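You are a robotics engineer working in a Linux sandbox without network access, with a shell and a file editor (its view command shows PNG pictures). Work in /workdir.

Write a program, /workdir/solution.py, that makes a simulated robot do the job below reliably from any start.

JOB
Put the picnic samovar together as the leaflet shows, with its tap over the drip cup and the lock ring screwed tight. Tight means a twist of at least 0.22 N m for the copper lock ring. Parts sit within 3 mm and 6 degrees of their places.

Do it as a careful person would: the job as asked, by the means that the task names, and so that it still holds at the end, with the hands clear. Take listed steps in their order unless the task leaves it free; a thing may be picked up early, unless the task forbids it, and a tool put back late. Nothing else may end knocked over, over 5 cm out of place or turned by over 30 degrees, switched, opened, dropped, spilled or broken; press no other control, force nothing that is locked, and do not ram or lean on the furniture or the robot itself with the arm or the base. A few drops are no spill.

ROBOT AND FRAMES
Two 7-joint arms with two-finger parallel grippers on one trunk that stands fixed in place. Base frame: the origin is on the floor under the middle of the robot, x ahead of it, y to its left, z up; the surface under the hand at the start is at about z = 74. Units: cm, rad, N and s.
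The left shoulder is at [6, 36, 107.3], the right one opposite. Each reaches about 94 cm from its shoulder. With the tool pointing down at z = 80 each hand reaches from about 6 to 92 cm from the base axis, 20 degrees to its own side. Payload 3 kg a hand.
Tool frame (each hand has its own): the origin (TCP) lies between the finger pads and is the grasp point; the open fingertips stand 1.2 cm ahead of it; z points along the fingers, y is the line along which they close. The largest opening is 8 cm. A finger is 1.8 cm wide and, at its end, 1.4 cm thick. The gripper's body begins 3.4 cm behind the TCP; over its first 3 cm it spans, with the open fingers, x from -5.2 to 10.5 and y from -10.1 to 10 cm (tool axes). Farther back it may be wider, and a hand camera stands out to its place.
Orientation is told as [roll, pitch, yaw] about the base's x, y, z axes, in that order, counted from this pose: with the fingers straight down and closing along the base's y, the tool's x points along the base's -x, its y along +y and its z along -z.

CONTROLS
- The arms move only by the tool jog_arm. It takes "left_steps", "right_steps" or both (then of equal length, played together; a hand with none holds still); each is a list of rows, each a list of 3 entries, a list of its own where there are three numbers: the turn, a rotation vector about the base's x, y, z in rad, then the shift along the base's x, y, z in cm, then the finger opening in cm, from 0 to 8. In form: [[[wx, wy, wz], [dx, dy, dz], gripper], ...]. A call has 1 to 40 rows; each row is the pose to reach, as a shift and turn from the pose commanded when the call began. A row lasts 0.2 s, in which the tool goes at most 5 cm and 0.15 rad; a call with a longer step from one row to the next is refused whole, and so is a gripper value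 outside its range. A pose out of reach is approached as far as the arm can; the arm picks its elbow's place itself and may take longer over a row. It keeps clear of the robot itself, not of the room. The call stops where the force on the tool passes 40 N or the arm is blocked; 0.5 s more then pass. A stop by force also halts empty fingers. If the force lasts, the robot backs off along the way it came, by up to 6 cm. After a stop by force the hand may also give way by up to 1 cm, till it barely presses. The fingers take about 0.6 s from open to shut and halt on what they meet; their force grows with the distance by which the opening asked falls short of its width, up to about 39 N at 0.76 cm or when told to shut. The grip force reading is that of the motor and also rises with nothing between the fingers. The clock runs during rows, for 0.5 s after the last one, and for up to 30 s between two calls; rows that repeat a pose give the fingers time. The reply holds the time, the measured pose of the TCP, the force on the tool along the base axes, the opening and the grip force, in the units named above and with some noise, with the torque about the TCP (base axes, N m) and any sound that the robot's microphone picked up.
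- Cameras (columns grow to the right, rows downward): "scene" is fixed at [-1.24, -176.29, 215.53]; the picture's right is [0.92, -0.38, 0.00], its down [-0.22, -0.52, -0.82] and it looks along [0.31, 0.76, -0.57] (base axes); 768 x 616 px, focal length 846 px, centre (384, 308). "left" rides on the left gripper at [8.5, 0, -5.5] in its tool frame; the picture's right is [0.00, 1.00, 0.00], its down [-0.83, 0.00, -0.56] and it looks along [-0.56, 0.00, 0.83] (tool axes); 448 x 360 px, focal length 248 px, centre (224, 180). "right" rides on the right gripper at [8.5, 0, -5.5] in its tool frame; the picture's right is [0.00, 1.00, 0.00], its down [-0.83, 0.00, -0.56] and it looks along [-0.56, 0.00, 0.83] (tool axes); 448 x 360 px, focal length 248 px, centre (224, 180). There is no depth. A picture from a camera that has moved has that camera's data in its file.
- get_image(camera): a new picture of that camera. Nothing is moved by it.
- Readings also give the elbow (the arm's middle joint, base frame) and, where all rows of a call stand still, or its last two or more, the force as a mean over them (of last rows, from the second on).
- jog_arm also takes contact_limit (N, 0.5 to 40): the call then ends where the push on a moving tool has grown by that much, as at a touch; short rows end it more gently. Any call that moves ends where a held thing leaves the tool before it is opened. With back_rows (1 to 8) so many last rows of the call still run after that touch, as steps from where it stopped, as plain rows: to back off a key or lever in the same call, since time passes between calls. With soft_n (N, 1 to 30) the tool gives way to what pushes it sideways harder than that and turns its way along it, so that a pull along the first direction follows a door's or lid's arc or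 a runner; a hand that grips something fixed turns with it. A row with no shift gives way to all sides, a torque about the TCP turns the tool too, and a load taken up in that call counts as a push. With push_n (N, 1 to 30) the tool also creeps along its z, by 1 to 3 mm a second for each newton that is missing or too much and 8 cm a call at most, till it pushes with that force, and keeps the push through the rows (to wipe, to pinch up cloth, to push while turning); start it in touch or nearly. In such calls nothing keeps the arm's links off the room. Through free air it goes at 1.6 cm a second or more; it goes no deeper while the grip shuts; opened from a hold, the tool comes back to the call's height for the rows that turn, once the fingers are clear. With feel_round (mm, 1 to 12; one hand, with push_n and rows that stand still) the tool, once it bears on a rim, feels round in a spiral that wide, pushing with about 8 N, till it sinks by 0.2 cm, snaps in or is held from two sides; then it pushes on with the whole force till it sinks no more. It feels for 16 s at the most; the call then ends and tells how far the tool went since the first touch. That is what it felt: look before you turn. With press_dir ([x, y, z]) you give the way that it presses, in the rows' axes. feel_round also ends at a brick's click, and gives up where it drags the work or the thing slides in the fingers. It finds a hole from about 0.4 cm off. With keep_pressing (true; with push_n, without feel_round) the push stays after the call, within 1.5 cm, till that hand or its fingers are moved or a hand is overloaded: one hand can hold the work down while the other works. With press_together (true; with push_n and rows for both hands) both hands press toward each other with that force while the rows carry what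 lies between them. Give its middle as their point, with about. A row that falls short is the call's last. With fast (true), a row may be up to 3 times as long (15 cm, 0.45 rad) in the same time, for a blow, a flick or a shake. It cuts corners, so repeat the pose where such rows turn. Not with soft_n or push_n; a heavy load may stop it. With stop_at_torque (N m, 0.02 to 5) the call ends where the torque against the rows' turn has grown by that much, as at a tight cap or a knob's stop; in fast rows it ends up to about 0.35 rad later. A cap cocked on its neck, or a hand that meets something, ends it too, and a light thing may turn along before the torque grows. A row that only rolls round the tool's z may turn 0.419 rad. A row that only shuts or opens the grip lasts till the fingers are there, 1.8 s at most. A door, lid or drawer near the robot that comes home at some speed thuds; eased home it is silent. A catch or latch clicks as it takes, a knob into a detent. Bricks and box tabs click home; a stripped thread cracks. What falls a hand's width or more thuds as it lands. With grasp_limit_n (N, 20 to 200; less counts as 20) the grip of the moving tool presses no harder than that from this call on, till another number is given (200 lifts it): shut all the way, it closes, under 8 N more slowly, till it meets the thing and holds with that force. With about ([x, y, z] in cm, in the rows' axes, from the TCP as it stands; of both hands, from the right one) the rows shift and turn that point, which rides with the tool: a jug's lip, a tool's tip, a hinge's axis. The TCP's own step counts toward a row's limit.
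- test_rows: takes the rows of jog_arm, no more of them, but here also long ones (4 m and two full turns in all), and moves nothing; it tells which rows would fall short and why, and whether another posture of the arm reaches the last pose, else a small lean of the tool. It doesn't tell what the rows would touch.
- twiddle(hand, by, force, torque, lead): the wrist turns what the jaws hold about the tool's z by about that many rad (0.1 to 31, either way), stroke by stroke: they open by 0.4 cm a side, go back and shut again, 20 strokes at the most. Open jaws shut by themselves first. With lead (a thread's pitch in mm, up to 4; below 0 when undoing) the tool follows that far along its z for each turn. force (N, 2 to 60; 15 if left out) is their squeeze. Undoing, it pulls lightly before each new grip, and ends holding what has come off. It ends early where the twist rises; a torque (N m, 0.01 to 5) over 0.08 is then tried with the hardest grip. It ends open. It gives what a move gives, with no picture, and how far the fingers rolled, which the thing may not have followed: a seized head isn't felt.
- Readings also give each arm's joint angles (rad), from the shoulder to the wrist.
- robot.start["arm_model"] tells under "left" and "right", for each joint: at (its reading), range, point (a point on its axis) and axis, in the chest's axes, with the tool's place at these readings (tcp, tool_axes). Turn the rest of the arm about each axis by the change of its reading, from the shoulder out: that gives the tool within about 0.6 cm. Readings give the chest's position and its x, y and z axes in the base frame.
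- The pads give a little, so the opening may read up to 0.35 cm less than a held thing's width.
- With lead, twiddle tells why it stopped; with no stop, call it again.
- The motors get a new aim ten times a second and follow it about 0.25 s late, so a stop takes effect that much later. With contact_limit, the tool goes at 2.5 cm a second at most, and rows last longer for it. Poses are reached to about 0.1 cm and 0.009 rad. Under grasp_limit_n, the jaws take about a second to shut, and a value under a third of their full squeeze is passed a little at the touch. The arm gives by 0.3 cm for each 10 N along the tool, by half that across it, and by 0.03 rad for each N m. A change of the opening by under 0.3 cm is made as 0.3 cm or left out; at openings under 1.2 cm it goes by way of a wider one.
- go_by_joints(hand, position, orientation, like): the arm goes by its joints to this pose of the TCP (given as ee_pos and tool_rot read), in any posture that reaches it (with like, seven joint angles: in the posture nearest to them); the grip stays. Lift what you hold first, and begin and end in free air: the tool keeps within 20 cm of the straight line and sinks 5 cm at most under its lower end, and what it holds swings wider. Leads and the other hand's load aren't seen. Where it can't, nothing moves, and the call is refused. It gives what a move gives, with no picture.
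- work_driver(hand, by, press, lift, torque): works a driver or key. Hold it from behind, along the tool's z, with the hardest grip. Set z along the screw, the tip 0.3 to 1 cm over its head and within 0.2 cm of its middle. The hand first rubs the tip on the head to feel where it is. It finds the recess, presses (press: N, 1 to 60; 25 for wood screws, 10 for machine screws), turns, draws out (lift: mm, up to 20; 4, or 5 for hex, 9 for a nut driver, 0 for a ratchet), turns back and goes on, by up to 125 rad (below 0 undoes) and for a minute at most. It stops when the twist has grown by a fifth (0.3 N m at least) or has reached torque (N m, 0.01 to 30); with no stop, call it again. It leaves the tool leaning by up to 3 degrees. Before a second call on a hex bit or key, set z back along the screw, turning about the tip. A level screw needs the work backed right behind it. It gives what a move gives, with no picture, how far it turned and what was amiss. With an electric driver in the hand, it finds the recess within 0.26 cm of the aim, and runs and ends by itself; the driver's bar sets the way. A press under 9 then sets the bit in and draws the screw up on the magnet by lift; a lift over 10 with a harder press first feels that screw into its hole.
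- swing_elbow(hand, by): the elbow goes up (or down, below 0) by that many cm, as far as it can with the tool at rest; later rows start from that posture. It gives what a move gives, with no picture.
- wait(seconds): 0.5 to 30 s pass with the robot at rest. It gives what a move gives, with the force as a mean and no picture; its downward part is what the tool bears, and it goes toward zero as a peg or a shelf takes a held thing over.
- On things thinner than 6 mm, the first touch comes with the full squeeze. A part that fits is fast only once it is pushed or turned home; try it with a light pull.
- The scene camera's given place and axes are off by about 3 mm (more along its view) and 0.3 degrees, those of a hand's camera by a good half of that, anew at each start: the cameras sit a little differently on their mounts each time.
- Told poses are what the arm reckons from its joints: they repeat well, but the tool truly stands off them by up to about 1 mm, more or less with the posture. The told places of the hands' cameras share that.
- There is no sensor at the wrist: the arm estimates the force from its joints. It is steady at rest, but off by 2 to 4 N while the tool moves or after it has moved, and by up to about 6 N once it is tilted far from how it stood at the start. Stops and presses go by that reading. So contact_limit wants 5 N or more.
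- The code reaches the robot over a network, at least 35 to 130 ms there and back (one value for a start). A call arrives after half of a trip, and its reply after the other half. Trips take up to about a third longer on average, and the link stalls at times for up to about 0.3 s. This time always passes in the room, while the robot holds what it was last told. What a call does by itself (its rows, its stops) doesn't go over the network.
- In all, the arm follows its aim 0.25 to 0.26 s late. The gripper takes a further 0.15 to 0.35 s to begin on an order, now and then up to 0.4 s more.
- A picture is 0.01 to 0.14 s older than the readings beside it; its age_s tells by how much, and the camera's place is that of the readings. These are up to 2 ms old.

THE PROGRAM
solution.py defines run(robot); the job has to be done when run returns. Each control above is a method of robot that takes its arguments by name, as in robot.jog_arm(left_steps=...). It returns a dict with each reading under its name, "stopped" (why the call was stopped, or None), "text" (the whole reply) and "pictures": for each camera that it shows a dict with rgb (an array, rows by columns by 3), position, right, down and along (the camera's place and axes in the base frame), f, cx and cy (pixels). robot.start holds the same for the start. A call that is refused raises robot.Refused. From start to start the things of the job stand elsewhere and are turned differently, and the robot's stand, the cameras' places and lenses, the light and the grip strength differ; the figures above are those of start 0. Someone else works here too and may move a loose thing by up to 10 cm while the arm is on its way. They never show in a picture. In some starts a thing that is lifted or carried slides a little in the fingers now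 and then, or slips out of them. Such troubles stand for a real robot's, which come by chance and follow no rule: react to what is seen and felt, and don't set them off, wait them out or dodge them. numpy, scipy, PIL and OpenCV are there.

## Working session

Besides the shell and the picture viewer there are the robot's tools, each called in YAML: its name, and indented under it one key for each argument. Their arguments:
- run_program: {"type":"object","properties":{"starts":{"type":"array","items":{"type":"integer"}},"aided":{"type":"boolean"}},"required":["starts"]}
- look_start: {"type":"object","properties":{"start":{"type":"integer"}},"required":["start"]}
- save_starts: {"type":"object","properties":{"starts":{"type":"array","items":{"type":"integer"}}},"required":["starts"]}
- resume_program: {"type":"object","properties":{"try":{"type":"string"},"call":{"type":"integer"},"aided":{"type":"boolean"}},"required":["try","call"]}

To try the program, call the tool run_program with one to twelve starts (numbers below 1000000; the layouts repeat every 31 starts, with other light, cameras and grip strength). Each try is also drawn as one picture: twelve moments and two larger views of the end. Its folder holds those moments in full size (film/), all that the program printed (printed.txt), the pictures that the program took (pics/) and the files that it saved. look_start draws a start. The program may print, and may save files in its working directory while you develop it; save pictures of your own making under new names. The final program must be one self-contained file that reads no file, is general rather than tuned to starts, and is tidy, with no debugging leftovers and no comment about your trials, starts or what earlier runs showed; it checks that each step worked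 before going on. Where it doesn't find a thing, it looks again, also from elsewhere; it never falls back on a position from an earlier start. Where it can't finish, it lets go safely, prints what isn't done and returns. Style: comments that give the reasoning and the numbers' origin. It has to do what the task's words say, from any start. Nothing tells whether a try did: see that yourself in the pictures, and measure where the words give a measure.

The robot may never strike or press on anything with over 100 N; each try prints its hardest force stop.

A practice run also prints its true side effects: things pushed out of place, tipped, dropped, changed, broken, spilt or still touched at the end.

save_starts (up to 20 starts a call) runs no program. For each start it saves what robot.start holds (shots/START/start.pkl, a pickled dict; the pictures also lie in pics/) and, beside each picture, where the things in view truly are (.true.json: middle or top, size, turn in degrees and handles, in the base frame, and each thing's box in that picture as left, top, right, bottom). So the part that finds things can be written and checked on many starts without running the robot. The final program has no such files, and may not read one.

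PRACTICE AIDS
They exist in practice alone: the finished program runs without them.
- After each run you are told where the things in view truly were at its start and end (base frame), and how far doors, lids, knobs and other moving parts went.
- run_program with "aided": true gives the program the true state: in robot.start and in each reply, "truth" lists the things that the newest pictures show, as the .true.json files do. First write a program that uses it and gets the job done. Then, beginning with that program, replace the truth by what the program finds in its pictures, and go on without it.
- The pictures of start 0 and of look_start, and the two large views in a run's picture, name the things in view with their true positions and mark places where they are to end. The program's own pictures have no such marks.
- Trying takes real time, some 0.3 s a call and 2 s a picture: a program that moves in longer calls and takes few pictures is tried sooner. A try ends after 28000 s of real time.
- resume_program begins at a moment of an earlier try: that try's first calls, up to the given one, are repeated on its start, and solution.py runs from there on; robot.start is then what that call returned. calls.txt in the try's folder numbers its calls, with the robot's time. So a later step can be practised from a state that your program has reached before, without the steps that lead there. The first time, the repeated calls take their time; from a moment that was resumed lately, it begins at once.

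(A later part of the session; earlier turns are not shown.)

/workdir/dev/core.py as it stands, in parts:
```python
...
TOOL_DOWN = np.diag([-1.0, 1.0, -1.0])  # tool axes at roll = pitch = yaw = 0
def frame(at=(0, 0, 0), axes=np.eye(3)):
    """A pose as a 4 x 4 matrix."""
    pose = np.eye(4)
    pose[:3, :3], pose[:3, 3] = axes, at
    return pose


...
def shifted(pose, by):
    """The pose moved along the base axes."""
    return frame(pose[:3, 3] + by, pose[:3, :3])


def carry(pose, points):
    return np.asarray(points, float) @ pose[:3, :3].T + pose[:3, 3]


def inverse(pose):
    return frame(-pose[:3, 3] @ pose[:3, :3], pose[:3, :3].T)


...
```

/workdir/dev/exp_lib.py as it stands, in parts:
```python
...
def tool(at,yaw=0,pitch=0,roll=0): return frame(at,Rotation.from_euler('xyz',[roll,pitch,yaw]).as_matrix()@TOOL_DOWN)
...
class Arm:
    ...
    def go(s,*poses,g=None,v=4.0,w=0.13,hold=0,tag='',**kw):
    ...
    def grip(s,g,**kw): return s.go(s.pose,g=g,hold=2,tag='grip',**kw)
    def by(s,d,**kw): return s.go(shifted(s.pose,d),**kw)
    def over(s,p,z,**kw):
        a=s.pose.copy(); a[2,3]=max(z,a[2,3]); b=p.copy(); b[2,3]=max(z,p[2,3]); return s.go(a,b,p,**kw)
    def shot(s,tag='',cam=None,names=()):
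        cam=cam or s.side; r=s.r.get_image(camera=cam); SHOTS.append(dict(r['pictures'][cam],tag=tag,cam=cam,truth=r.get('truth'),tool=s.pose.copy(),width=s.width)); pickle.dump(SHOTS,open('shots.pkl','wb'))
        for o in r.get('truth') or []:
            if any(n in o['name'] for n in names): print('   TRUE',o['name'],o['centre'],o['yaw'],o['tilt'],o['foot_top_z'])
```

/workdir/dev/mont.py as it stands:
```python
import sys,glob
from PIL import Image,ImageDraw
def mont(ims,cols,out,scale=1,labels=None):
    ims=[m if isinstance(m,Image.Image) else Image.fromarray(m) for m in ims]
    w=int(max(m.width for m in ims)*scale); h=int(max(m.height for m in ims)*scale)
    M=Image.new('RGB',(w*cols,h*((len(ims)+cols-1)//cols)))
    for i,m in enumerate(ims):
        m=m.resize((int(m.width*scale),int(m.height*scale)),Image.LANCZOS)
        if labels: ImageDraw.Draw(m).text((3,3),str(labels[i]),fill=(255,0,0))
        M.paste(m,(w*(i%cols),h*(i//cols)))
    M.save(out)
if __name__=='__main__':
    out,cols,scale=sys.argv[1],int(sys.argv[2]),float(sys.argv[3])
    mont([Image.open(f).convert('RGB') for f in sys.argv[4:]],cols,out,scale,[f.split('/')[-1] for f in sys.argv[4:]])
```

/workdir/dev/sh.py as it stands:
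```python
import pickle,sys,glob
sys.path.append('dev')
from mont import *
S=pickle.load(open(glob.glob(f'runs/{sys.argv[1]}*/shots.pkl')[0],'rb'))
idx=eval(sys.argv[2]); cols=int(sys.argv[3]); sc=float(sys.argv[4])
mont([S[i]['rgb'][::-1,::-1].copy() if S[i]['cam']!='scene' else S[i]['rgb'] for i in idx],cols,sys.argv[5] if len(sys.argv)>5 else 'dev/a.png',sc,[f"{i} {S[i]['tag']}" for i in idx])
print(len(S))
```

```bash
cd /workdir && grep -vE "^(left_|right_|chest|time)" runs/010_start0/printed.txt | grep -vE "tray|foot" | cut -c1-420; python3 dev/sh.py 010 "[0,2,3,5,1,4]" 3 1
```

```text
pre        r 251.1 [74.11, -13.28, 91.46] [-0.003, -1.098, 1.405] F [-3.0, -0.8, 2.1] T [-0.2, 0.05, -0.11] w 7.03 0.1  
right joints allow a turn about the tool's z of: [4.189, -1.396]
   TRUE samovar tank [73.4, 0.2, 87.1] -100.0 0 [79.2, 95.0]
   TRUE samovar ring lid [76.3, -0.4, 91.2] -94.0 0 [89.9, 92.5]
   TRUE copper lock ring [76.3, -0.3, 93.2] 89.0 0 [92.6, 93.8]
at handle  r 254.4 [74.89, -7.81, 88.8] [-0.005, -1.098, 1.405] F [-2.1, 0.2, 0.7] T [-0.29, -0.03, -0.14] w 7.03 0.0  
   TRUE samovar tank [73.4, 0.2, 87.1] -100.0 0 [79.2, 95.0]
   TRUE samovar ring lid [76.3, -0.4, 91.2] -94.0 0 [89.9, 92.5]
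   TRUE copper lock ring [76.3, -0.3, 93.2] 89.0 0 [92.6, 93.8]
grip       r 256.4 [74.92, -7.83, 88.79] [-0.004, -1.098, 1.414] F [-3.1, -0.3, -0.3] T [-0.16, -0.14, -0.16] w 5.66 19.3  
   TRUE samovar tank [73.4, 0.2, 87.1] -99.0 0 [79.2, 95.0]
   TRUE samovar ring lid [76.4, -0.4, 91.2] -93.0 0 [89.9, 92.5]
   TRUE copper lock ring [76.3, -0.3, 93.2] 90.0 0 [92.6, 93.8]
twiddle 0.3 l 282.1 [76.37, -0.3, 93.86] [-0.003, -0.005, -2.684] F [-0.2, -2.4, 0.1] T [0.21, 0.06, 0.1] w 7.06 0.0 the twist at the wrist rose to the torque asked for ['fingers rolled: 2.985', 'strokes: 3', 'stopped: the twist at the wrist rose to the torque asked for']
           r 282.1 [74.89, -7.8, 88.78] [-0.005, -1.098, 1.415] F [-6.3, -0.1, 2.3] T [-0.22, -0.12, -0.04] w 5.66 19.1 the twist at the wrist rose to the torque asked for ['fingers rolled: 2.985', 'strokes: 3', 'stopped: the twist at the wrist rose to the torque asked for']
   TRUE samovar tank [73.5, 0.2, 87.1] -100.0 0 [79.2, 95.0]
   TRUE samovar ring lid [76.5, -0.4, 91.2] -94.0 0 [89.9, 92.5]
   TRUE copper lock ring [76.4, -0.3, 93.1] -106.0 0 [92.5, 93.7]
twiddle 0.3 l 294.4 [76.32, -0.31, 93.9] [-0.002, -0.003, -2.683] F [0.0, -2.4, 0.2] T [0.19, 0.09, -0.03] w 6.94 0.1 the twist at the wrist rose to the torque asked for ['fingers rolled: 0.0', 'strokes: 2', 'stopped: the twist at the wrist rose to the torque asked for']
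           r 294.4 [74.9, -7.79, 88.78] [-0.005, -1.098, 1.415] F [-3.6, 0.0, 1.8] T [-0.16, -0.02, 0.24] w 5.66 18.6 the twist at the wrist rose to the torque asked for ['fingers rolled: 0.0', 'strokes: 2', 'stopped: the twist at the wrist rose to the torque asked for']
   TRUE samovar tank [73.5, 0.2, 87.1] -100.0 0 [79.2, 95.0]
   TRUE samovar ring lid [76.5, -0.4, 91.2] -94.0 0 [89.9, 92.5]
   TRUE copper lock ring [76.4, -0.3, 93.1] -106.0 0 [92.5, 93.7]
twiddle 0.5 l 307.2 [76.31, -0.27, 93.91] [0.0, -0.002, -2.719] F [-0.6, -1.8, -1.3] T [0.05, -0.16, -0.01] w 6.89 0.0 the twist at the wrist rose to the torque asked for ['fingers rolled: 0.017', 'strokes: 2', 'stopped: the twist at the wrist rose to the torque asked for']
           r 307.2 [74.9, -7.78, 88.77] [-0.002, -1.1, 1.413] F [-5.4, 0.4, 1.0] T [-0.09, -0.03, -0.06] w 5.66 18.8 the twist at the wrist rose to the torque asked for ['fingers rolled: 0.017', 'strokes: 2', 'stopped: the twist at the wrist rose to the torque asked for']
   TRUE samovar tank [73.5, 0.2, 87.1] -100.0 0 [79.2, 95.0]
   TRUE samovar ring lid [76.4, -0.4, 91.2] -94.0 0 [89.9, 92.5]
   TRUE copper lock ring [76.4, -0.3, 93.1] -106.0 0 [92.5, 93.7]
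twiddle 0.8 l 343.0 [76.59, -0.2, 93.97] [-0.003, 0.002, -2.689] F [-0.6, -1.5, -1.1] T [0.1, 0.02, -0.04] w 7.0 0.0  ['fingers rolled: 6.283', 'strokes: 3']
           r 343.0 [74.92, -7.76, 88.75] [-0.003, -1.1, 1.413] F [-4.6, 1.8, -0.9] T [-0.16, -0.24, -0.18] w 5.66 19.1  ['fingers rolled: 6.283', 'strokes: 3']
   TRUE samovar tank [73.6, 0.2, 87.1] -101.0 0 [79.2, 95.1]
   TRUE samovar ring lid [76.5, -0.4, 91.2] -95.0 0 [89.9, 92.6]
   TRUE copper lock ring [76.5, -0.3, 93.1] -108.0 0 [92.5, 93.7]
twiddle 1.2 l 390.1 [76.87, 0.12, 95.8] [-0.017, -0.002, -1.211] F [-1.1, -0.1, 0.1] T [0.17, 0.04, 0.07] w 0.0 30.1 the grip shut on nothing ['fingers rolled: 2.339', 'strokes: 2', 'stopped: the grip shut on nothing']
           r 390.1 [74.98, -8.03, 88.94] [-0.012, -1.1, 1.414] F [-4.3, -3.2, 4.1] T [0.08, -0.25, -0.3] w 5.18 0.1 the grip shut on nothing ['fingers rolled: 2.339', 'strokes: 2', 'stopped: the grip shut on nothing']
   TRUE samovar tank [74.2, -0.9, 87.9] -103.0 11 [77.9, 97.8]
   TRUE samovar ring lid [77.3, -2.3, 91.6] -97.0 11 [89.0, 94.2]
   TRUE copper lock ring [77.4, -2.5, 93.4] -111.0 11 [92.1, 94.8]
twiddle 2.0 l 392.2 [76.87, 0.12, 95.79] [-0.017, -0.002, -1.211] F [-1.0, -0.1, 0.0] T [0.17, 0.06, 0.06] w 0.0 29.6 the jaws are shut, and hold nothing ['fingers rolled: 0.0', 'strokes: 0', 'stopped: the jaws are shut, and hold nothing']
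           r 392.2 [74.98, -8.04, 88.94] [-0.012, -1.1, 1.414] F [-4.2, -3.3, 3.9] T [0.09, -0.26, -0.3] w 5.18 0.0 the jaws are shut, and hold nothing ['fingers rolled: 0.0', 'strokes: 0', 'stopped: the jaws are shut, and hold nothing']
   TRUE samovar tank [74.1, -0.9, 87.9] -103.0 11 [77.9, 97.8]
   TRUE samovar ring lid [77.3, -2.3, 91.6] -97.0 11 [89.0, 94.1]
   TRUE copper lock ring [77.4, -2.5, 93.4] -111.0 11 [92.1, 94.8]
11
```

View /workdir/dev/a.png

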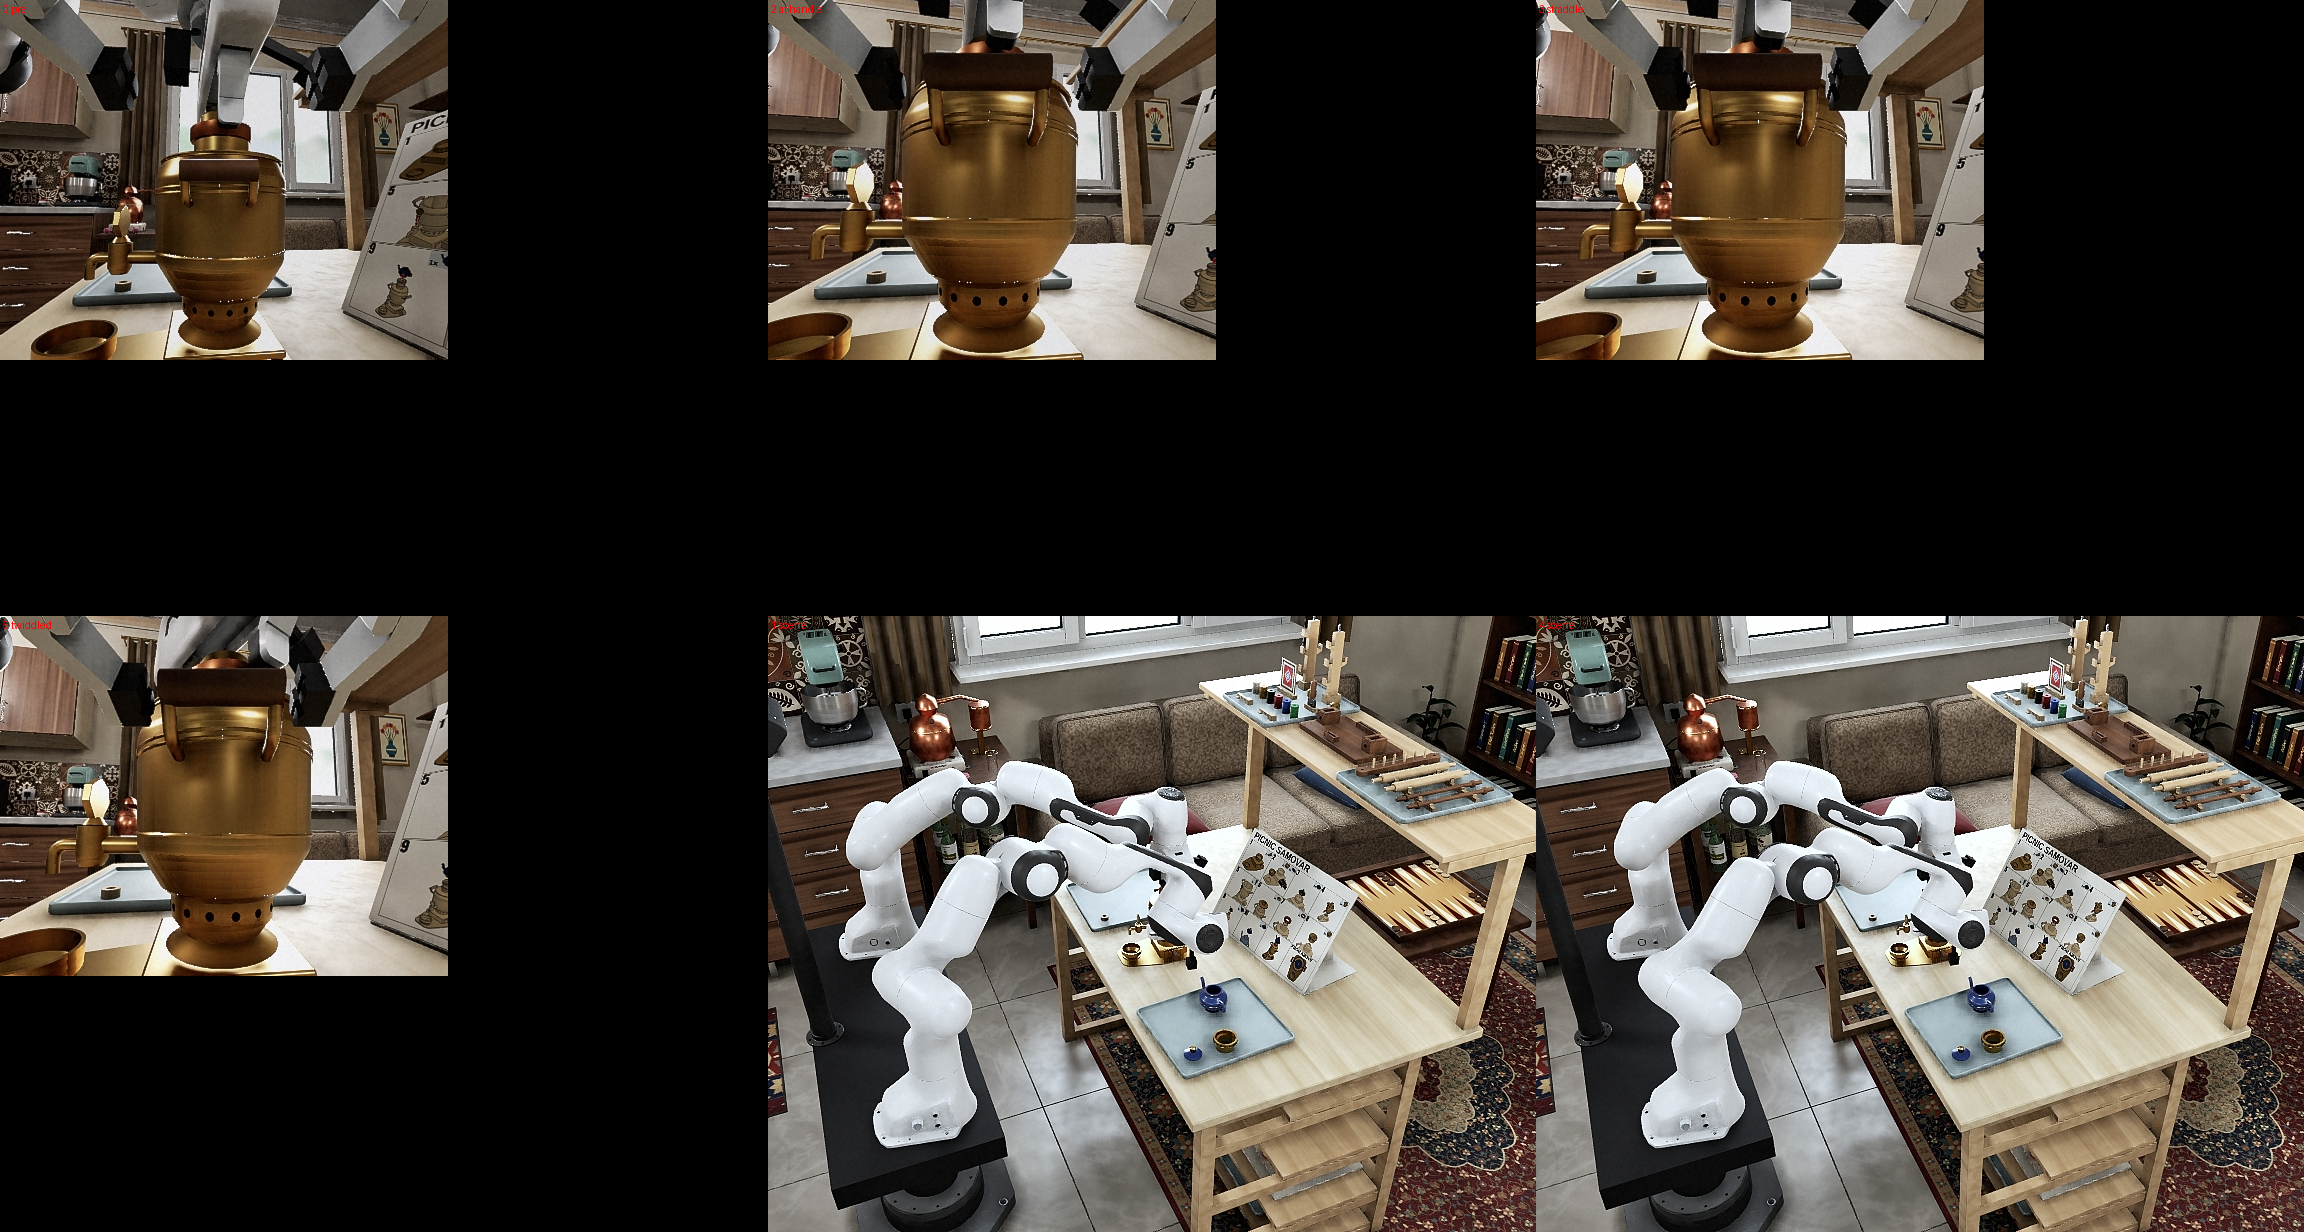

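```bash
cd /workdir && tail -20 runs/010_start0/calls.txt | head -12; cat dev/core.py dev/exp_lib.py > solution.py && cat >> solution.py <<'EOF'
def run(robot):
    L,R=Arm(robot,'left'),Arm(robot,'right'); L.g=L.width
    N=['lock','samovar tank','foot']
    L.by([0,0,4]); L.go(tool([70,12,100],-2.0),tool([50,40,103],-1.0))
    R.grip(7.5); R.go(R.pose@frame((0,0,-5))); R.shot('let go',names=N); R.go(tool([66,-30,100],0.7,-0.3),tool([66,-35,100]))
    def put(A,name,at,yaw,h,wopen,dst,yaw2,safe,pitch=0,names=(),hover=1.5,over=0.8,release=True):
        A.over(tool([at[0],at[1],74.6+h+4],yaw,pitch),safe,g=wopen,tag='hover'); A.shot(name+' hover')
        A.go(tool([at[0],at[1],74.6+h],yaw,pitch),v=1.5,hold=1,tag='at '+name); A.go(tool([at[0],at[1],74.6+h],yaw,pitch),hold=1,tag='at '+name); A.grip(0); A.shot(name+' held')
        A.by([0,0,3],v=1,hold=3,tag='lift'); A.shot(name+' lifted',names=names)
        p=tool(dst+[0,0,h+hover],yaw2,pitch); A.over(p,p[2,3],v=3,hold=1,tag='over'); A.go(p,hold=2,tag='fix'); A.shot(name+' over',names=names)
        A.go(shifted(p,[0,0,-hover-over]),v=0.25,contact_limit=6,tag='down'); print('   bottom at',A.pose[2,3]-h-79.15); A.shot(name+' down',names=names)
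        if release:
            A.grip(wopen); A.by([0,0,3],v=2); A.shot(name+' placed',names=names+N)
    ax=np.array([76.42,-0.3,79.15])
    put(R,'crown',[72.5,-42.95],0,2.6,7.5,ax+[0,0,14.3],0,100,pitch=-0.15,names=['crown'],hover=2.5)
    put(R,'pot',[76.17,-28.68],0.7,6.4,6,ax+[0,0,16.2],0.7-0.1,100,pitch=-0.2,names=['pot'],hover=2.5)
    put(R,'cover',[64.0,-42.95],0,2.9,3.5,ax+[0,0,21.5],0,100,pitch=-0.2,names=['cover'],hover=2)
    R.go(tool([66,-18,107],0.5,-0.2)); R.shot('end',names=['a','e'])
    R.go(tool([62,-14,100],0.7,-0.5)); R.shot('end')
EOF
```

```text
127 251.1 s jog_arm
128 251.1 s get_image
129 251.2 s get_image
130 254.4 s jog_arm
131 254.4 s get_image
132 256.4 s jog_arm
133 256.4 s get_image
134 256.5 s get_image
135 282.1 s twiddle
136 282.1 s get_image
137 294.4 s twiddle
138 294.5 s get_image
```

resume_program:
  try: "010_start0"
  call: 136
  aided: true

```text
start 0: the program ran to its end; ended at 360 s after 58 calls; force stops 0; side effects: none; picture: runs/011_start0/film.png
truly, at the start (base frame, cm): samovar foot middle [72.1, 0.0, 77.0], turned -93.0 degrees; ash drawer middle [63.3, -31.0, 75.6], turned -87.0 degrees; samovar tank middle [77.9, 32.2, 82.5], turned -91.0 degrees; iron grate middle [73.6, 19.8, 76.0], turned -91.0 degrees; samovar ring lid middle [82.3, -40.5, 75.9], turned -87.0 degrees; tap key middle [64.6, 20.0, 77.2], turned -91.0 degrees; brass drip cup middle [64.2, 27.0, 75.9], turned -91.0 degrees; samovar crown middle [72.4, -43.0, 76.1], turned -87.0 degrees; blue china cover middle [63.9, -43.0, 76.1], turned -87.0 degrees; blue china pot middle [76.1, -28.6, 77.5], turned -87.0 degrees; copper lock ring middle [64.1, 35.5, 75.2], turned -91.0 degrees; samovar tank tray middle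 [74.7, 28.3, 74.9], turned -91.0 degrees; china teapot tray middle [73.5, -35.0, 74.7], turned -87.0 degrees
truly, at the end (base frame, cm): samovar foot middle [72.1, 0.0, 77.0], turned -93.0 degrees; ash drawer middle [76.1, -2.4, 75.4], turned -93.0 degrees; samovar tank middle [73.5, 0.2, 87.1], turned -100.0 degrees; samovar ring lid middle [76.4, -0.4, 91.2], turned -94.0 degrees; tap key middle [68.0, 1.3, 84.4], turned -100.0 degrees; brass drip cup middle [65.3, 0.3, 75.7], turned -91.0 degrees; samovar crown middle [76.4, -0.4, 95.2], turned -86.0 degrees; blue china cover middle [76.4, -0.3, 102.6], turned -87.0 degrees; blue china pot middle [76.4, -0.2, 98.8], turned -93.0 degrees; copper lock ring middle [76.4, -0.3, 93.1], turned -106.0 degrees; china teapot tray middle [73.5, -35.0, 74.7], turned -87.0 degrees; samovar tank tray middle [74.7, 28.3, 74.9], turned -91.0 degrees
-0.28, 0.25] w 1.29 39.2  
   TRUE blue china cover [63.9, -43.1, 79.1] -87.0 0 [77.6, 80.6]
over       r 350.0 [76.42, -0.28, 105.58] [0.002, -0.201, 0.0] F [-2.8, 1.1, -0.3] T [-0.13, -0.24, 0.19] w 1.29 39.1  
fix        r 351.2 [76.42, -0.3, 105.57] [0.002, -0.201, -0.009] F [-3.6, -0.2, 0.5] T [0.12, -0.3, 0.28] w 1.29 39.2  
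   TRUE blue china cover [76.4, -0.4, 104.1] -87.0 0 [102.6, 105.7]
down       r 353.8 [76.43, -0.27, 104.08] [0.0, -0.201, 0.0] F [-3.0, 0.1, 0.4] T [-0.14, -0.24, 0.18] w 1.29 39.7 stopped in row 10 (right hand): the force on the tool changed by as much as was asked; the commanded pose now lies on the row's line, as far along as the tool got ["stopped in row 10 (right hand): the force on the tool changed by as much as was asked; the commanded pose now lies on the row's line, as far along as the tool got"]
   bottom at 22.029999999999987
   TRUE blue china cover [76.4, -0.3, 102.7] -87.0 0 [101.1, 104.2]
grip       r 355.4 [76.43, -0.27, 104.08] [0.0, -0.201, 0.0] F [-2.8, -0.3, -0.6] T [-0.1, -0.22, 0.16] w 3.5 0.1  
           r 356.3 [76.39, -0.31, 107.0] [0.0, -0.201, 0.0] F [-3.6, -0.4, -1.2] T [-0.13, -0.35, 0.05] w 3.5 0.0  
   TRUE samovar foot [72.1, 0.0, 77.0] -93.0 0 [74.0, 80.0]
   TRUE samovar tank [73.5, 0.2, 87.1] -100.0 0 [79.2, 95.0]
   TRUE blue china cover [76.4, -0.3, 102.6] -87.0 0 [101.1, 104.1]
   TRUE copper lock ring [76.4, -0.3, 93.1] -106.0 0 [92.5, 93.7]
   TRUE samovar tank tray [74.7, 28.3, 74.9] -91.0 0 [74.0, 75.8]
           r 358.9 [66.07, -17.92, 107.08] [-0.004, -0.197, 0.501] F [-2.6, -0.4, -0.3] T [0.09, -0.09, 0.05] w 3.5 0.0  
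   TRUE samovar foot [72.1, 0.0, 77.0] -93.0 0 [74.0, 80.0]
   TRUE ash drawer [76.1, -2.4, 75.4] -93.0 0 [74.4, 76.4]
   TRUE samovar tank [73.5, 0.2, 87.1] -100.0 0 [79.2, 95.0]
   TRUE samovar ring lid [76.4, -0.4, 91.2] -94.0 0 [89.9, 92.5]
   TRUE tap key [68.0, 1.3, 84.4] -100.0 0 [81.8, 87.0]
   TRUE brass drip cup [65.3, 0.3, 75.7] -91.0 0 [74.4, 77.0]
   TRUE samovar crown [76.4, -0.4, 95.2] -86.0 0 [93.7, 96.8]
   TRUE blue china cover [76.4, -0.3, 102.6] -87.0 0 [101.1, 104.1]
   TRUE blue china pot [76.4, -0.2, 98.8] -93.0 0 [95.9, 101.8]
   TRUE copper lock ring [76.4, -0.3, 93.1] -106.0 0 [92.5, 93.7]
   TRUE china teapot tray [73.5, -35.0, 74.7] -87.0 0 [74.0, 75.4]
   TRUE samovar tank tray [74.7, 28.3, 74.9] -91.0 0 [74.0, 75.8]
           r 360.1 [61.96, -14.08, 100.02] [-0.003, -0.501, 0.705] F [-2.7, 1.2, -0.6] T [-0.05, -0.11, -0.08] w 3.5 0.0
```

```bash
cd /workdir && grep -vE "^(left_|right_|chest|time)" runs/011_start0/printed.txt | grep -vE "tray|foot" | cut -c1-170; python3 dev/sh.py 011 "[4,5,6,10,11,12,16,18,20]" 3 1
```

```text
           l 282.9 [76.38, -0.21, 97.85] [-0.004, -0.005, -2.684] F [-1.4, -1.5, -1.1] T [0.13, -0.18, -0.03] w 7.06 0.1  
           l 287.2 [50.13, 39.8, 102.9] [-0.005, 0.002, -1.002] F [0.7, -2.2, 0.4] T [0.19, 0.2, 0.03] w 7.06 0.0  
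grip       r 288.8 [74.95, -7.88, 88.76] [0.01, -1.101, 1.396] F [-3.3, -1.4, 2.0] T [-0.2, -0.08, -0.31] w 7.45 0.0  
           r 289.7 [74.16, -12.24, 91.01] [0.01, -1.101, 1.394] F [-3.2, -0.5, -1.2] T [0.0, -0.14, -0.13] w 7.45 0.0  
   TRUE samovar tank [73.5, 0.2, 87.1] -100.0 0 [79.2, 95.0]
   TRUE copper lock ring [76.4, -0.3, 93.1] -106.0 0 [92.5, 93.7]
           r 293.3 [66.03, -34.97, 100.06] [0.002, -0.003, 0.007] F [-3.4, -0.2, -0.3] T [0.0, -0.41, 0.11] w 7.45 0.1  
hover      r 295.8 [72.55, -43.02, 81.16] [-0.002, -0.147, 0.0] F [-2.6, -0.1, 1.5] T [-0.18, -0.26, -0.02] w 7.45 0.0  
at crown   r 297.2 [72.46, -42.95, 77.19] [-0.002, -0.147, 0.0] F [-3.0, 0.6, 2.2] T [-0.11, -0.14, 0.17] w 7.45 0.1  
at crown   r 298.2 [72.5, -42.86, 77.21] [0.007, -0.15, -0.002] F [-4.8, 0.3, 0.6] T [-0.11, -0.36, 0.13] w 7.45 0.1  
grip       r 299.8 [72.5, -42.89, 77.24] [0.005, -0.157, 0.0] F [-2.7, 0.0, -0.2] T [-0.11, -0.27, 0.13] w 5.74 38.9  
lift       r 301.6 [72.45, -42.92, 80.15] [0.005, -0.157, 0.0] F [-2.9, -1.6, 0.8] T [-0.04, -0.19, 0.29] w 5.74 39.0  
   TRUE samovar crown [72.4, -43.1, 79.1] -87.0 0 [77.5, 80.6]
over       r 307.0 [76.47, -0.34, 98.58] [0.002, -0.15, 0.002] F [-3.1, 1.2, 0.1] T [-0.16, -0.04, -0.11] w 5.74 38.4  
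fix        r 308.1 [76.46, -0.26, 98.58] [-0.005, -0.148, -0.006] F [-2.6, -0.2, 0.1] T [-0.13, -0.04, -0.13] w 5.74 38.7  
   TRUE samovar crown [76.4, -0.4, 97.5] -87.0 1 [95.8, 99.1]
down       r 311.1 [76.46, -0.24, 96.38] [0.002, -0.15, 0.002] F [-3.2, -0.1, 0.8] T [-0.25, -0.24, 0.05] w 5.71 38.6 stopped in row 12 (right hand): the force on the too
   bottom at 14.629999999999995
   TRUE samovar crown [76.5, -0.3, 95.3] -86.0 0 [93.7, 96.8]
grip       r 312.8 [76.42, -0.32, 96.35] [0.002, -0.152, 0.002] F [-2.9, -0.2, 1.2] T [-0.12, -0.11, 0.05] w 7.53 0.1  
           r 313.7 [76.37, -0.29, 99.38] [0.002, -0.152, 0.002] F [-4.2, -0.3, 0.9] T [-0.13, -0.21, 0.08] w 7.53 0.2  
   TRUE samovar tank [73.5, 0.2, 87.1] -100.0 0 [79.2, 95.0]
   TRUE samovar crown [76.4, -0.4, 95.2] -86.0 0 [93.7, 96.8]
   TRUE copper lock ring [76.4, -0.3, 93.1] -106.0 0 [92.5, 93.7]
hover      r 317.1 [76.18, -28.69, 84.93] [0.0, -0.195, 0.7] F [-2.3, -0.2, -0.9] T [-0.11, -0.23, -0.01] w 6.02 0.0  
at pot     r 318.5 [76.19, -28.68, 81.08] [0.0, -0.195, 0.7] F [-1.6, 0.3, -0.5] T [-0.01, -0.12, -0.03] w 6.02 0.0  
at pot     r 319.4 [76.18, -28.69, 80.97] [0.004, -0.204, 0.698] F [-1.9, -0.4, -1.2] T [0.04, -0.04, -0.04] w 6.02 0.0  
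grip       r 321.0 [76.2, -28.65, 81.0] [-0.002, -0.206, 0.7] F [-2.1, 0.6, 0.4] T [-0.15, -0.07, -0.02] w 4.45 38.6  
lift       r 322.8 [76.12, -28.67, 83.96] [-0.002, -0.206, 0.7] F [-3.5, 0.0, -2.0] T [-0.1, -0.37, 0.07] w 4.45 38.5  
   TRUE blue china pot [76.0, -28.6, 80.5] -87.0 0 [77.5, 83.5]
over       r 327.2 [76.43, -0.3, 104.27] [-0.002, -0.201, 0.602] F [-2.5, 0.6, 0.5] T [-0.19, -0.33, -0.2] w 4.45 38.6  
fix        r 328.4 [76.43, -0.28, 104.26] [0.002, -0.199, 0.595] F [-1.9, 0.4, -1.0] T [-0.1, -0.27, -0.08] w 4.45 38.6  
   TRUE blue china pot [76.4, -0.2, 100.8] -93.0 0 [97.8, 103.8]
down       r 331.3 [76.46, -0.25, 102.31] [0.002, -0.199, 0.595] F [-3.5, 1.0, -0.2] T [-0.32, -0.42, -0.06] w 4.45 38.7 stopped in row 12 (right hand): the force on the 
   bottom at 16.75999999999999
   TRUE blue china pot [76.4, -0.2, 98.9] -93.0 0 [95.9, 101.8]
grip       r 332.9 [76.46, -0.25, 102.31] [0.002, -0.199, 0.595] F [-3.8, 1.0, -0.4] T [-0.32, -0.42, -0.04] w 5.94 0.0  
           r 333.9 [76.42, -0.33, 105.27] [0.002, -0.199, 0.595] F [-3.3, 1.5, -1.9] T [-0.18, -0.25, -0.22] w 5.94 0.1  
   TRUE samovar tank [73.5, 0.2, 87.1] -100.0 0 [79.2, 95.0]
   TRUE blue china pot [76.4, -0.2, 98.8] -93.0 0 [95.9, 101.8]
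   TRUE copper lock ring [76.4, -0.3, 93.1] -106.0 0 [92.5, 93.7]
hover      r 338.5 [64.05, -42.98, 81.49] [0.003, -0.201, 0.005] F [-2.7, -0.8, -0.3] T [-0.14, -0.37, 0.09] w 3.56 0.0  
at cover   r 339.9 [63.97, -42.91, 77.5] [-0.005, -0.195, -0.002] F [-3.8, 1.7, 0.6] T [-0.43, -0.28, -0.02] w 3.56 0.2  
at cover   r 340.8 [63.96, -42.9, 77.51] [0.0, -0.206, -0.002] F [-2.7, 1.3, 0.4] T [-0.32, -0.1, 0.0] w 3.56 0.0  
grip       r 342.4 [64.07, -42.93, 77.51] [0.0, -0.206, 0.007] F [-3.4, 1.0, -0.1] T [-0.28, -0.08, 0.1] w 1.29 39.3  
lift       r 344.2 [64.0, -42.95, 80.51] [0.0, -0.206, 0.007] F [-3.6, -0.6, -1.9] T [-0.08, -0.28, 0.25] w 1.29 39.2  
   TRUE blue china cover [63.9, -43.1, 79.1] -87.0 0 [77.6, 80.6]
over       r 350.0 [76.42, -0.28, 105.58] [0.002, -0.201, 0.0] F [-2.8, 1.1, -0.3] T [-0.13, -0.24, 0.19] w 1.29 39.1  
fix        r 351.2 [76.42, -0.3, 105.57] [0.002, -0.201, -0.009] F [-3.6, -0.2, 0.5] T [0.12, -0.3, 0.28] w 1.29 39.2  
   TRUE blue china cover [76.4, -0.4, 104.1] -87.0 0 [102.6, 105.7]
down       r 353.8 [76.43, -0.27, 104.08] [0.0, -0.201, 0.0] F [-3.0, 0.1, 0.4] T [-0.14, -0.24, 0.18] w 1.29 39.7 stopped in row 10 (right hand): the force on the tool c
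   bottom at 22.029999999999987
   TRUE blue china cover [76.4, -0.3, 102.7] -87.0 0 [101.1, 104.2]
grip       r 355.4 [76.43, -0.27, 104.08] [0.0, -0.201, 0.0] F [-2.8, -0.3, -0.6] T [-0.1, -0.22, 0.16] w 3.5 0.1  
           r 356.3 [76.39, -0.31, 107.0] [0.0, -0.201, 0.0] F [-3.6, -0.4, -1.2] T [-0.13, -0.35, 0.05] w 3.5 0.0  
   TRUE samovar tank [73.5, 0.2, 87.1] -100.0 0 [79.2, 95.0]
   TRUE blue china cover [76.4, -0.3, 102.6] -87.0 0 [101.1, 104.1]
   TRUE copper lock ring [76.4, -0.3, 93.1] -106.0 0 [92.5, 93.7]
           r 358.9 [66.07, -17.92, 107.08] [-0.004, -0.197, 0.501] F [-2.6, -0.4, -0.3] T [0.09, -0.09, 0.05] w 3.5 0.0  
   TRUE ash drawer [76.1, -2.4, 75.4] -93.0 0 [74.4, 76.4]
   TRUE samovar tank [73.5, 0.2, 87.1] -100.0 0 [79.2, 95.0]
   TRUE samovar ring lid [76.4, -0.4, 91.2] -94.0 0 [89.9, 92.5]
   TRUE tap key [68.0, 1.3, 84.4] -100.0 0 [81.8, 87.0]
   TRUE brass drip cup [65.3, 0.3, 75.7] -91.0 0 [74.4, 77.0]
   TRUE samovar crown [76.4, -0.4, 95.2] -86.0 0 [93.7, 96.8]
   TRUE blue china cover [76.4, -0.3, 102.6] -87.0 0 [101.1, 104.1]
   TRUE blue china pot [76.4, -0.2, 98.8] -93.0 0 [95.9, 101.8]
   TRUE copper lock ring [76.4, -0.3, 93.1] -106.0 0 [92.5, 93.7]
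           r 360.1 [61.96, -14.08, 100.02] [-0.003, -0.501, 0.705] F [-2.7, 1.2, -0.6] T [-0.05, -0.11, -0.08] w 3.5 0.0  
21
```

View /workdir/dev/a.png

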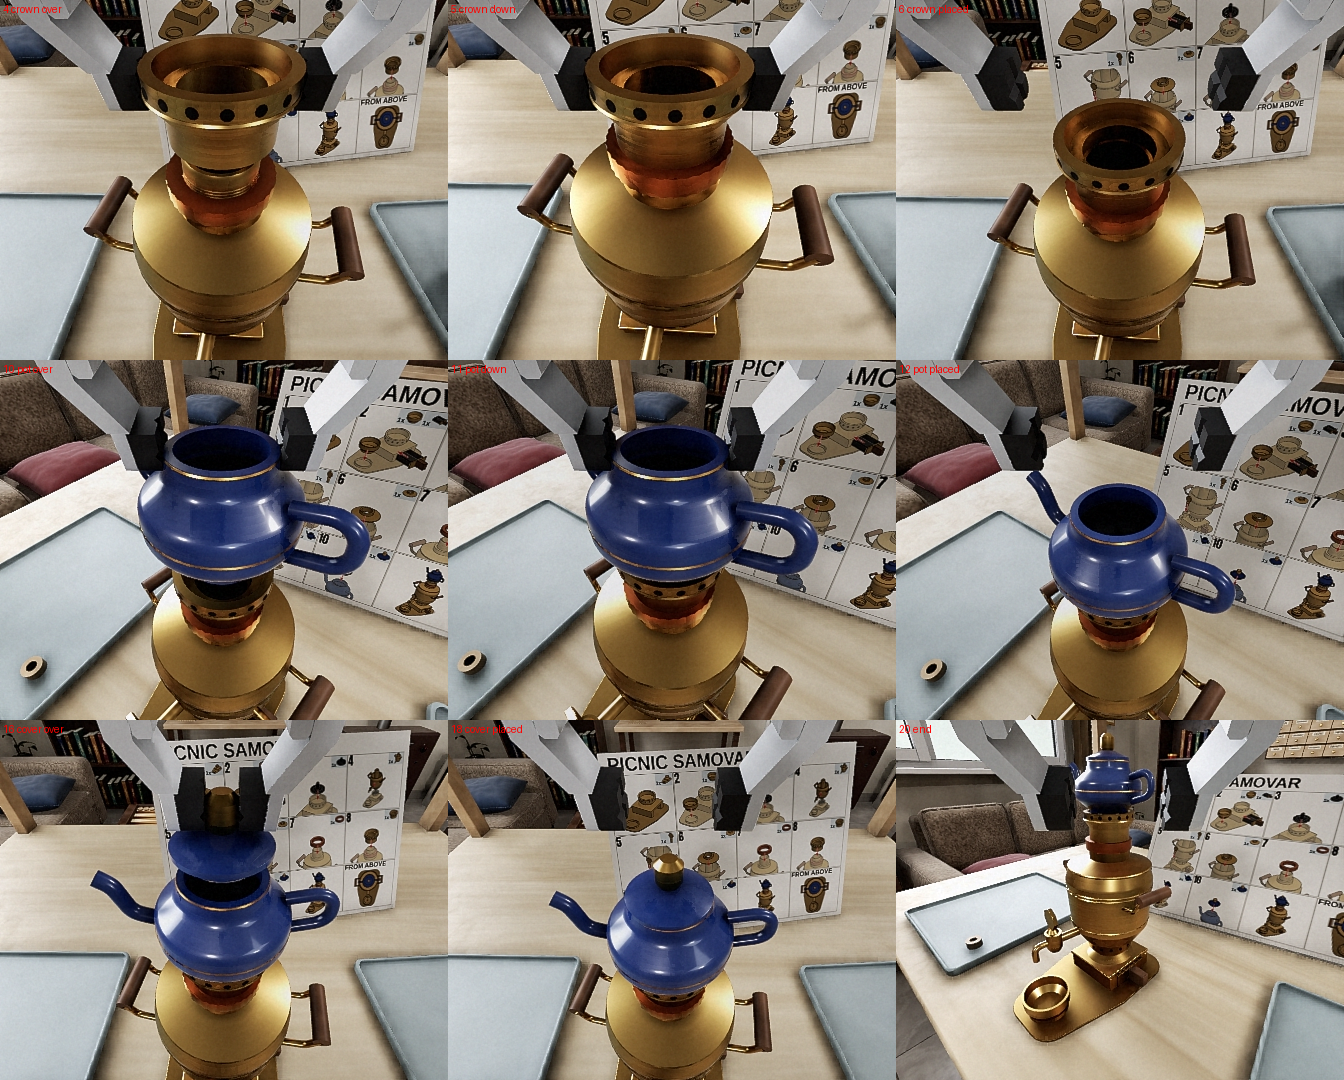

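save_starts:
  starts: [31,32,33,34,35,36,37,38,39,40,41,42,43,44,45,46,47,48,49,50]

```text
shots/31: start.pkl, pics/000_scene.true.json, pics/000_right.true.json, pics/000_left.true.json
shots/32: start.pkl, pics/000_scene.true.json, pics/000_right.true.json, pics/000_left.true.json
shots/33: start.pkl, pics/000_scene.true.json, pics/000_right.true.json, pics/000_left.true.json
shots/34: start.pkl, pics/000_scene.true.json, pics/000_right.true.json, pics/000_left.true.json
shots/35: start.pkl, pics/000_scene.true.json, pics/000_right.true.json, pics/000_left.true.json
shots/36: start.pkl, pics/000_scene.true.json, pics/000_right.true.json, pics/000_left.true.json
shots/37: start.pkl, pics/000_scene.true.json, pics/000_right.true.json, pics/000_left.true.json
shots/38: start.pkl, pics/000_scene.true.json, pics/000_right.true.json, pics/000_left.true.json
shots/39: start.pkl, pics/000_scene.true.json, pics/000_right.true.json, pics/000_left.true.json
shots/40: start.pkl, pics/000_scene.true.json, pics/000_right.true.json, pics/000_left.true.json
shots/41: start.pkl, pics/000_scene.true.json, pics/000_right.true.json, pics/000_left.true.json
shots/42: start.pkl, pics/000_scene.true.json, pics/000_right.true.json, pics/000_left.true.json
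shots/43: start.pkl, pics/000_scene.true.json, pics/000_right.true.json, pics/000_left.true.json
shots/44: start.pkl, pics/000_scene.true.json, pics/000_right.true.json, pics/000_left.true.json
shots/45: start.pkl, pics/000_scene.true.json, pics/000_right.true.json, pics/000_left.true.json
shots/46: start.pkl, pics/000_scene.true.json, pics/000_right.true.json, pics/000_left.true.json
shots/47: start.pkl, pics/000_scene.true.json, pics/000_right.true.json, pics/000_left.true.json
shots/48: start.pkl, pics/000_scene.true.json, pics/000_right.true.json, pics/000_left.true.json
shots/49: start.pkl, pics/000_scene.true.json, pics/000_right.true.json, pics/000_left.true.json
shots/50: start.pkl, pics/000_scene.true.json, pics/000_right.true.json, pics/000_left.true.json
```

```bash
cd /workdir && cat > dev/t.py <<'EOF'
import sys; sys.path.append('dev')
import pickle,numpy as np,cv2,json
from core import *
from mont import mont
ims=[];lab=[]
for k in list(range(20))+list(range(31,51)):
    s=pickle.load(open(f'shots/{k}/start.pkl','rb'))
    o=[]
    for h in('left','right'):
        p=s['pictures'][h]; T=frame(s[h+'_ee_pos'],Rotation.from_euler('xyz',s[h+'_tool_rot']).as_matrix()@TOOL_DOWN)
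        o.append(f"{np.round(s[h+'_ee_pos']).astype(int).tolist()} {np.round(s[h+'_tool_rot'],1).tolist()} f{p['f']:.0f} {np.round(carry(inverse(T),p['position']),1).tolist()} {np.round(np.array(p['along'])@T[:3,:3],2).tolist()} {p['rgb'].shape[:2]}")
        if k>30 and (k+(h=='left'))%2: ims.append(p['rgb'][::-1,::-1].copy()); lab.append(f'{k}{h[0]}')
    if k%2==0 or k>44: print(k,*o)
mont(ims,4,'dev/a.png',0.9,lab)
EOF
python3 dev/t.py
```

```text
0 [59, 24, 100] [0.0, 0.0, 0.0] f248 [8.7, 0.0, -5.5] [-0.56, -0.0, 0.83] (360, 448) [58, -21, 103] [-0.0, -0.0, 0.0] f248 [8.5, -0.0, -5.5] [-0.56, -0.0, 0.83] (360, 448)
2 [59, 24, 110] [-0.0, 0.0, 0.0] f248 [8.7, -0.0, -5.5] [-0.56, -0.0, 0.83] (360, 448) [49, -22, 103] [0.0, 0.0, 0.0] f248 [8.5, -0.1, -5.5] [-0.56, -0.0, 0.83] (360, 448)
4 [53, 23, 99] [0.0, 0.0, 0.0] f248 [8.7, 0.0, -5.5] [-0.56, 0.0, 0.83] (360, 448) [54, -23, 106] [0.0, 0.0, -0.0] f248 [8.5, -0.0, -5.6] [-0.56, 0.0, 0.83] (360, 448)
6 [64, 27, 100] [0.0, 0.0, -0.0] f248 [8.7, 0.0, -5.5] [-0.56, -0.0, 0.83] (360, 448) [54, -25, 100] [0.0, 0.0, 0.0] f248 [8.5, -0.0, -5.5] [-0.56, -0.0, 0.83] (360, 448)
8 [33, 68, 102] [0.0, 0.0, 0.0] f248 [8.7, 0.0, -5.5] [-0.56, 0.0, 0.83] (360, 448) [52, -15, 104] [0.0, 0.0, -0.0] f248 [8.5, -0.0, -5.5] [-0.56, 0.0, 0.83] (360, 448)
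10 [53, 27, 102] [0.0, 0.0, 0.0] f248 [8.7, 0.0, -5.5] [-0.56, -0.0, 0.83] (360, 448) [62, -25, 109] [0.0, 0.0, 0.0] f248 [8.5, -0.0, -5.6] [-0.56, -0.0, 0.83] (360, 448)
12 [59, 19, 107] [0.0, 0.0, 0.0] f248 [8.7, 0.0, -5.5] [-0.56, 0.0, 0.83] (360, 448) [54, -20, 99] [0.0, 0.0, 0.0] f248 [8.5, -0.0, -5.5] [-0.56, 0.0, 0.83] (360, 448)
14 [59, 15, 105] [0.0, 0.0, -0.0] f248 [8.7, 0.0, -5.5] [-0.56, -0.0, 0.83] (360, 448) [54, -25, 110] [0.0, 0.0, 0.0] f248 [8.5, -0.0, -5.5] [-0.56, -0.0, 0.83] (360, 448)
16 [46, 24, 107] [0.0, 0.0, 0.0] f248 [8.7, 0.0, -5.5] [-0.56, -0.0, 0.83] (360, 448) [51, -19, 105] [0.0, 0.0, -0.0] f248 [8.5, -0.0, -5.5] [-0.56, 0.0, 0.83] (360, 448)
18 [49, 19, 105] [0.0, 0.0, -0.0] f248 [8.7, -0.0, -5.4] [-0.56, -0.0, 0.83] (360, 448) [64, -26, 105] [0.0, 0.0, -0.0] f248 [8.5, -0.0, -5.5] [-0.56, -0.0, 0.83] (360, 448)
32 [54, 15, 106] [0.0, 0.0, -0.0] f248 [8.7, 0.0, -5.5] [-0.56, 0.0, 0.83] (360, 448) [34, -67, 101] [0.0, 0.0, 0.0] f248 [8.5, -0.0, -5.5] [-0.56, 0.0, 0.83] (360, 448)
34 [54, 21, 101] [0.0, 0.0, 0.0] f248 [8.7, 0.0, -5.5] [-0.56, 0.0, 0.83] (360, 448) [63, -20, 107] [0.0, 0.0, -0.0] f248 [8.5, -0.0, -5.5] [-0.56, 0.0, 0.83] (360, 448)
36 [49, 26, 105] [0.0, 0.0, -0.0] f248 [8.7, -0.0, -5.5] [-0.56, 0.0, 0.83] (360, 448) [52, -23, 101] [0.0, 0.0, -0.0] f248 [8.5, -0.0, -5.5] [-0.56, 0.0, 0.83] (360, 448)
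38 [56, 28, 105] [0.0, 0.0, 0.0] f248 [8.7, 0.0, -5.4] [-0.56, -0.0, 0.83] (360, 448) [50, -18, 109] [0.0, 0.0, -0.0] f248 [8.5, -0.0, -5.5] [-0.56, -0.0, 0.83] (360, 448)
40 [52, 26, 106] [0.0, -0.0, 0.0] f248 [8.7, 0.0, -5.5] [-0.56, -0.0, 0.83] (360, 448) [50, -26, 107] [0.0, -0.0, -0.0] f248 [8.5, 0.0, -5.5] [-0.56, -0.0, 0.83] (360, 448)
42 [58, 18, 103] [0.0, 0.0, -0.0] f248 [8.7, -0.0, -5.5] [-0.56, 0.0, 0.83] (360, 448) [59, -24, 105] [0.0, 0.0, -0.0] f248 [8.5, -0.1, -5.5] [-0.56, 0.0, 0.83] (360, 448)
44 [53, 13, 102] [0.0, 0.0, -0.0] f248 [8.7, -0.0, -5.5] [-0.56, -0.0, 0.83] (360, 448) [48, -26, 108] [0.0, 0.0, -0.0] f248 [8.5, -0.0, -5.5] [-0.56, -0.0, 0.83] (360, 448)
45 [63, 22, 106] [0.0, 0.0, 0.0] f248 [8.7, -0.0, -5.5] [-0.56, -0.0, 0.83] (360, 448) [52, -30, 107] [0.0, -0.0, 0.0] f248 [8.5, -0.0, -5.5] [-0.56, -0.0, 0.83] (360, 448)
46 [52, 18, 103] [0.0, 0.0, 0.0] f248 [8.7, -0.0, -5.5] [-0.56, 0.0, 0.83] (360, 448) [35, -67, 102] [0.0, 0.0, 0.0] f248 [8.5, -0.0, -5.5] [-0.56, 0.0, 0.83] (360, 448)
47 [47, 26, 101] [0.0, 0.0, 0.0] f248 [8.7, 0.0, -5.4] [-0.56, -0.0, 0.83] (360, 448) [67, -18, 110] [0.0, 0.0, 0.0] f248 [8.5, -0.0, -5.5] [-0.56, 0.0, 0.83] (360, 448)
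48 [62, 30, 102] [0.0, 0.0, 0.0] f248 [8.7, 0.0, -5.4] [-0.56, 0.0, 0.83] (360, 448) [62, -27, 103] [0.0, 0.0, 0.0] f248 [8.6, -0.0, -5.5] [-0.56, 0.0, 0.83] (360, 448)
49 [62, 24, 103] [0.0, 0.0, -0.0] f248 [8.7, -0.0, -5.5] [-0.56, -0.0, 0.83] (360, 448) [55, -20, 100] [0.0, 0.0, -0.0] f248 [8.5, -0.0, -5.5] [-0.56, -0.0, 0.83] (360, 448)
50 [59, 31, 100] [0.0, 0.0, 0.0] f248 [8.7, 0.0, -5.5] [-0.56, 0.0, 0.83] (360, 448) [57, -23, 105] [0.0, 0.0, -0.0] f248 [8.5, -0.0, -5.5] [-0.56, 0.0, 0.83] (360, 448)
```

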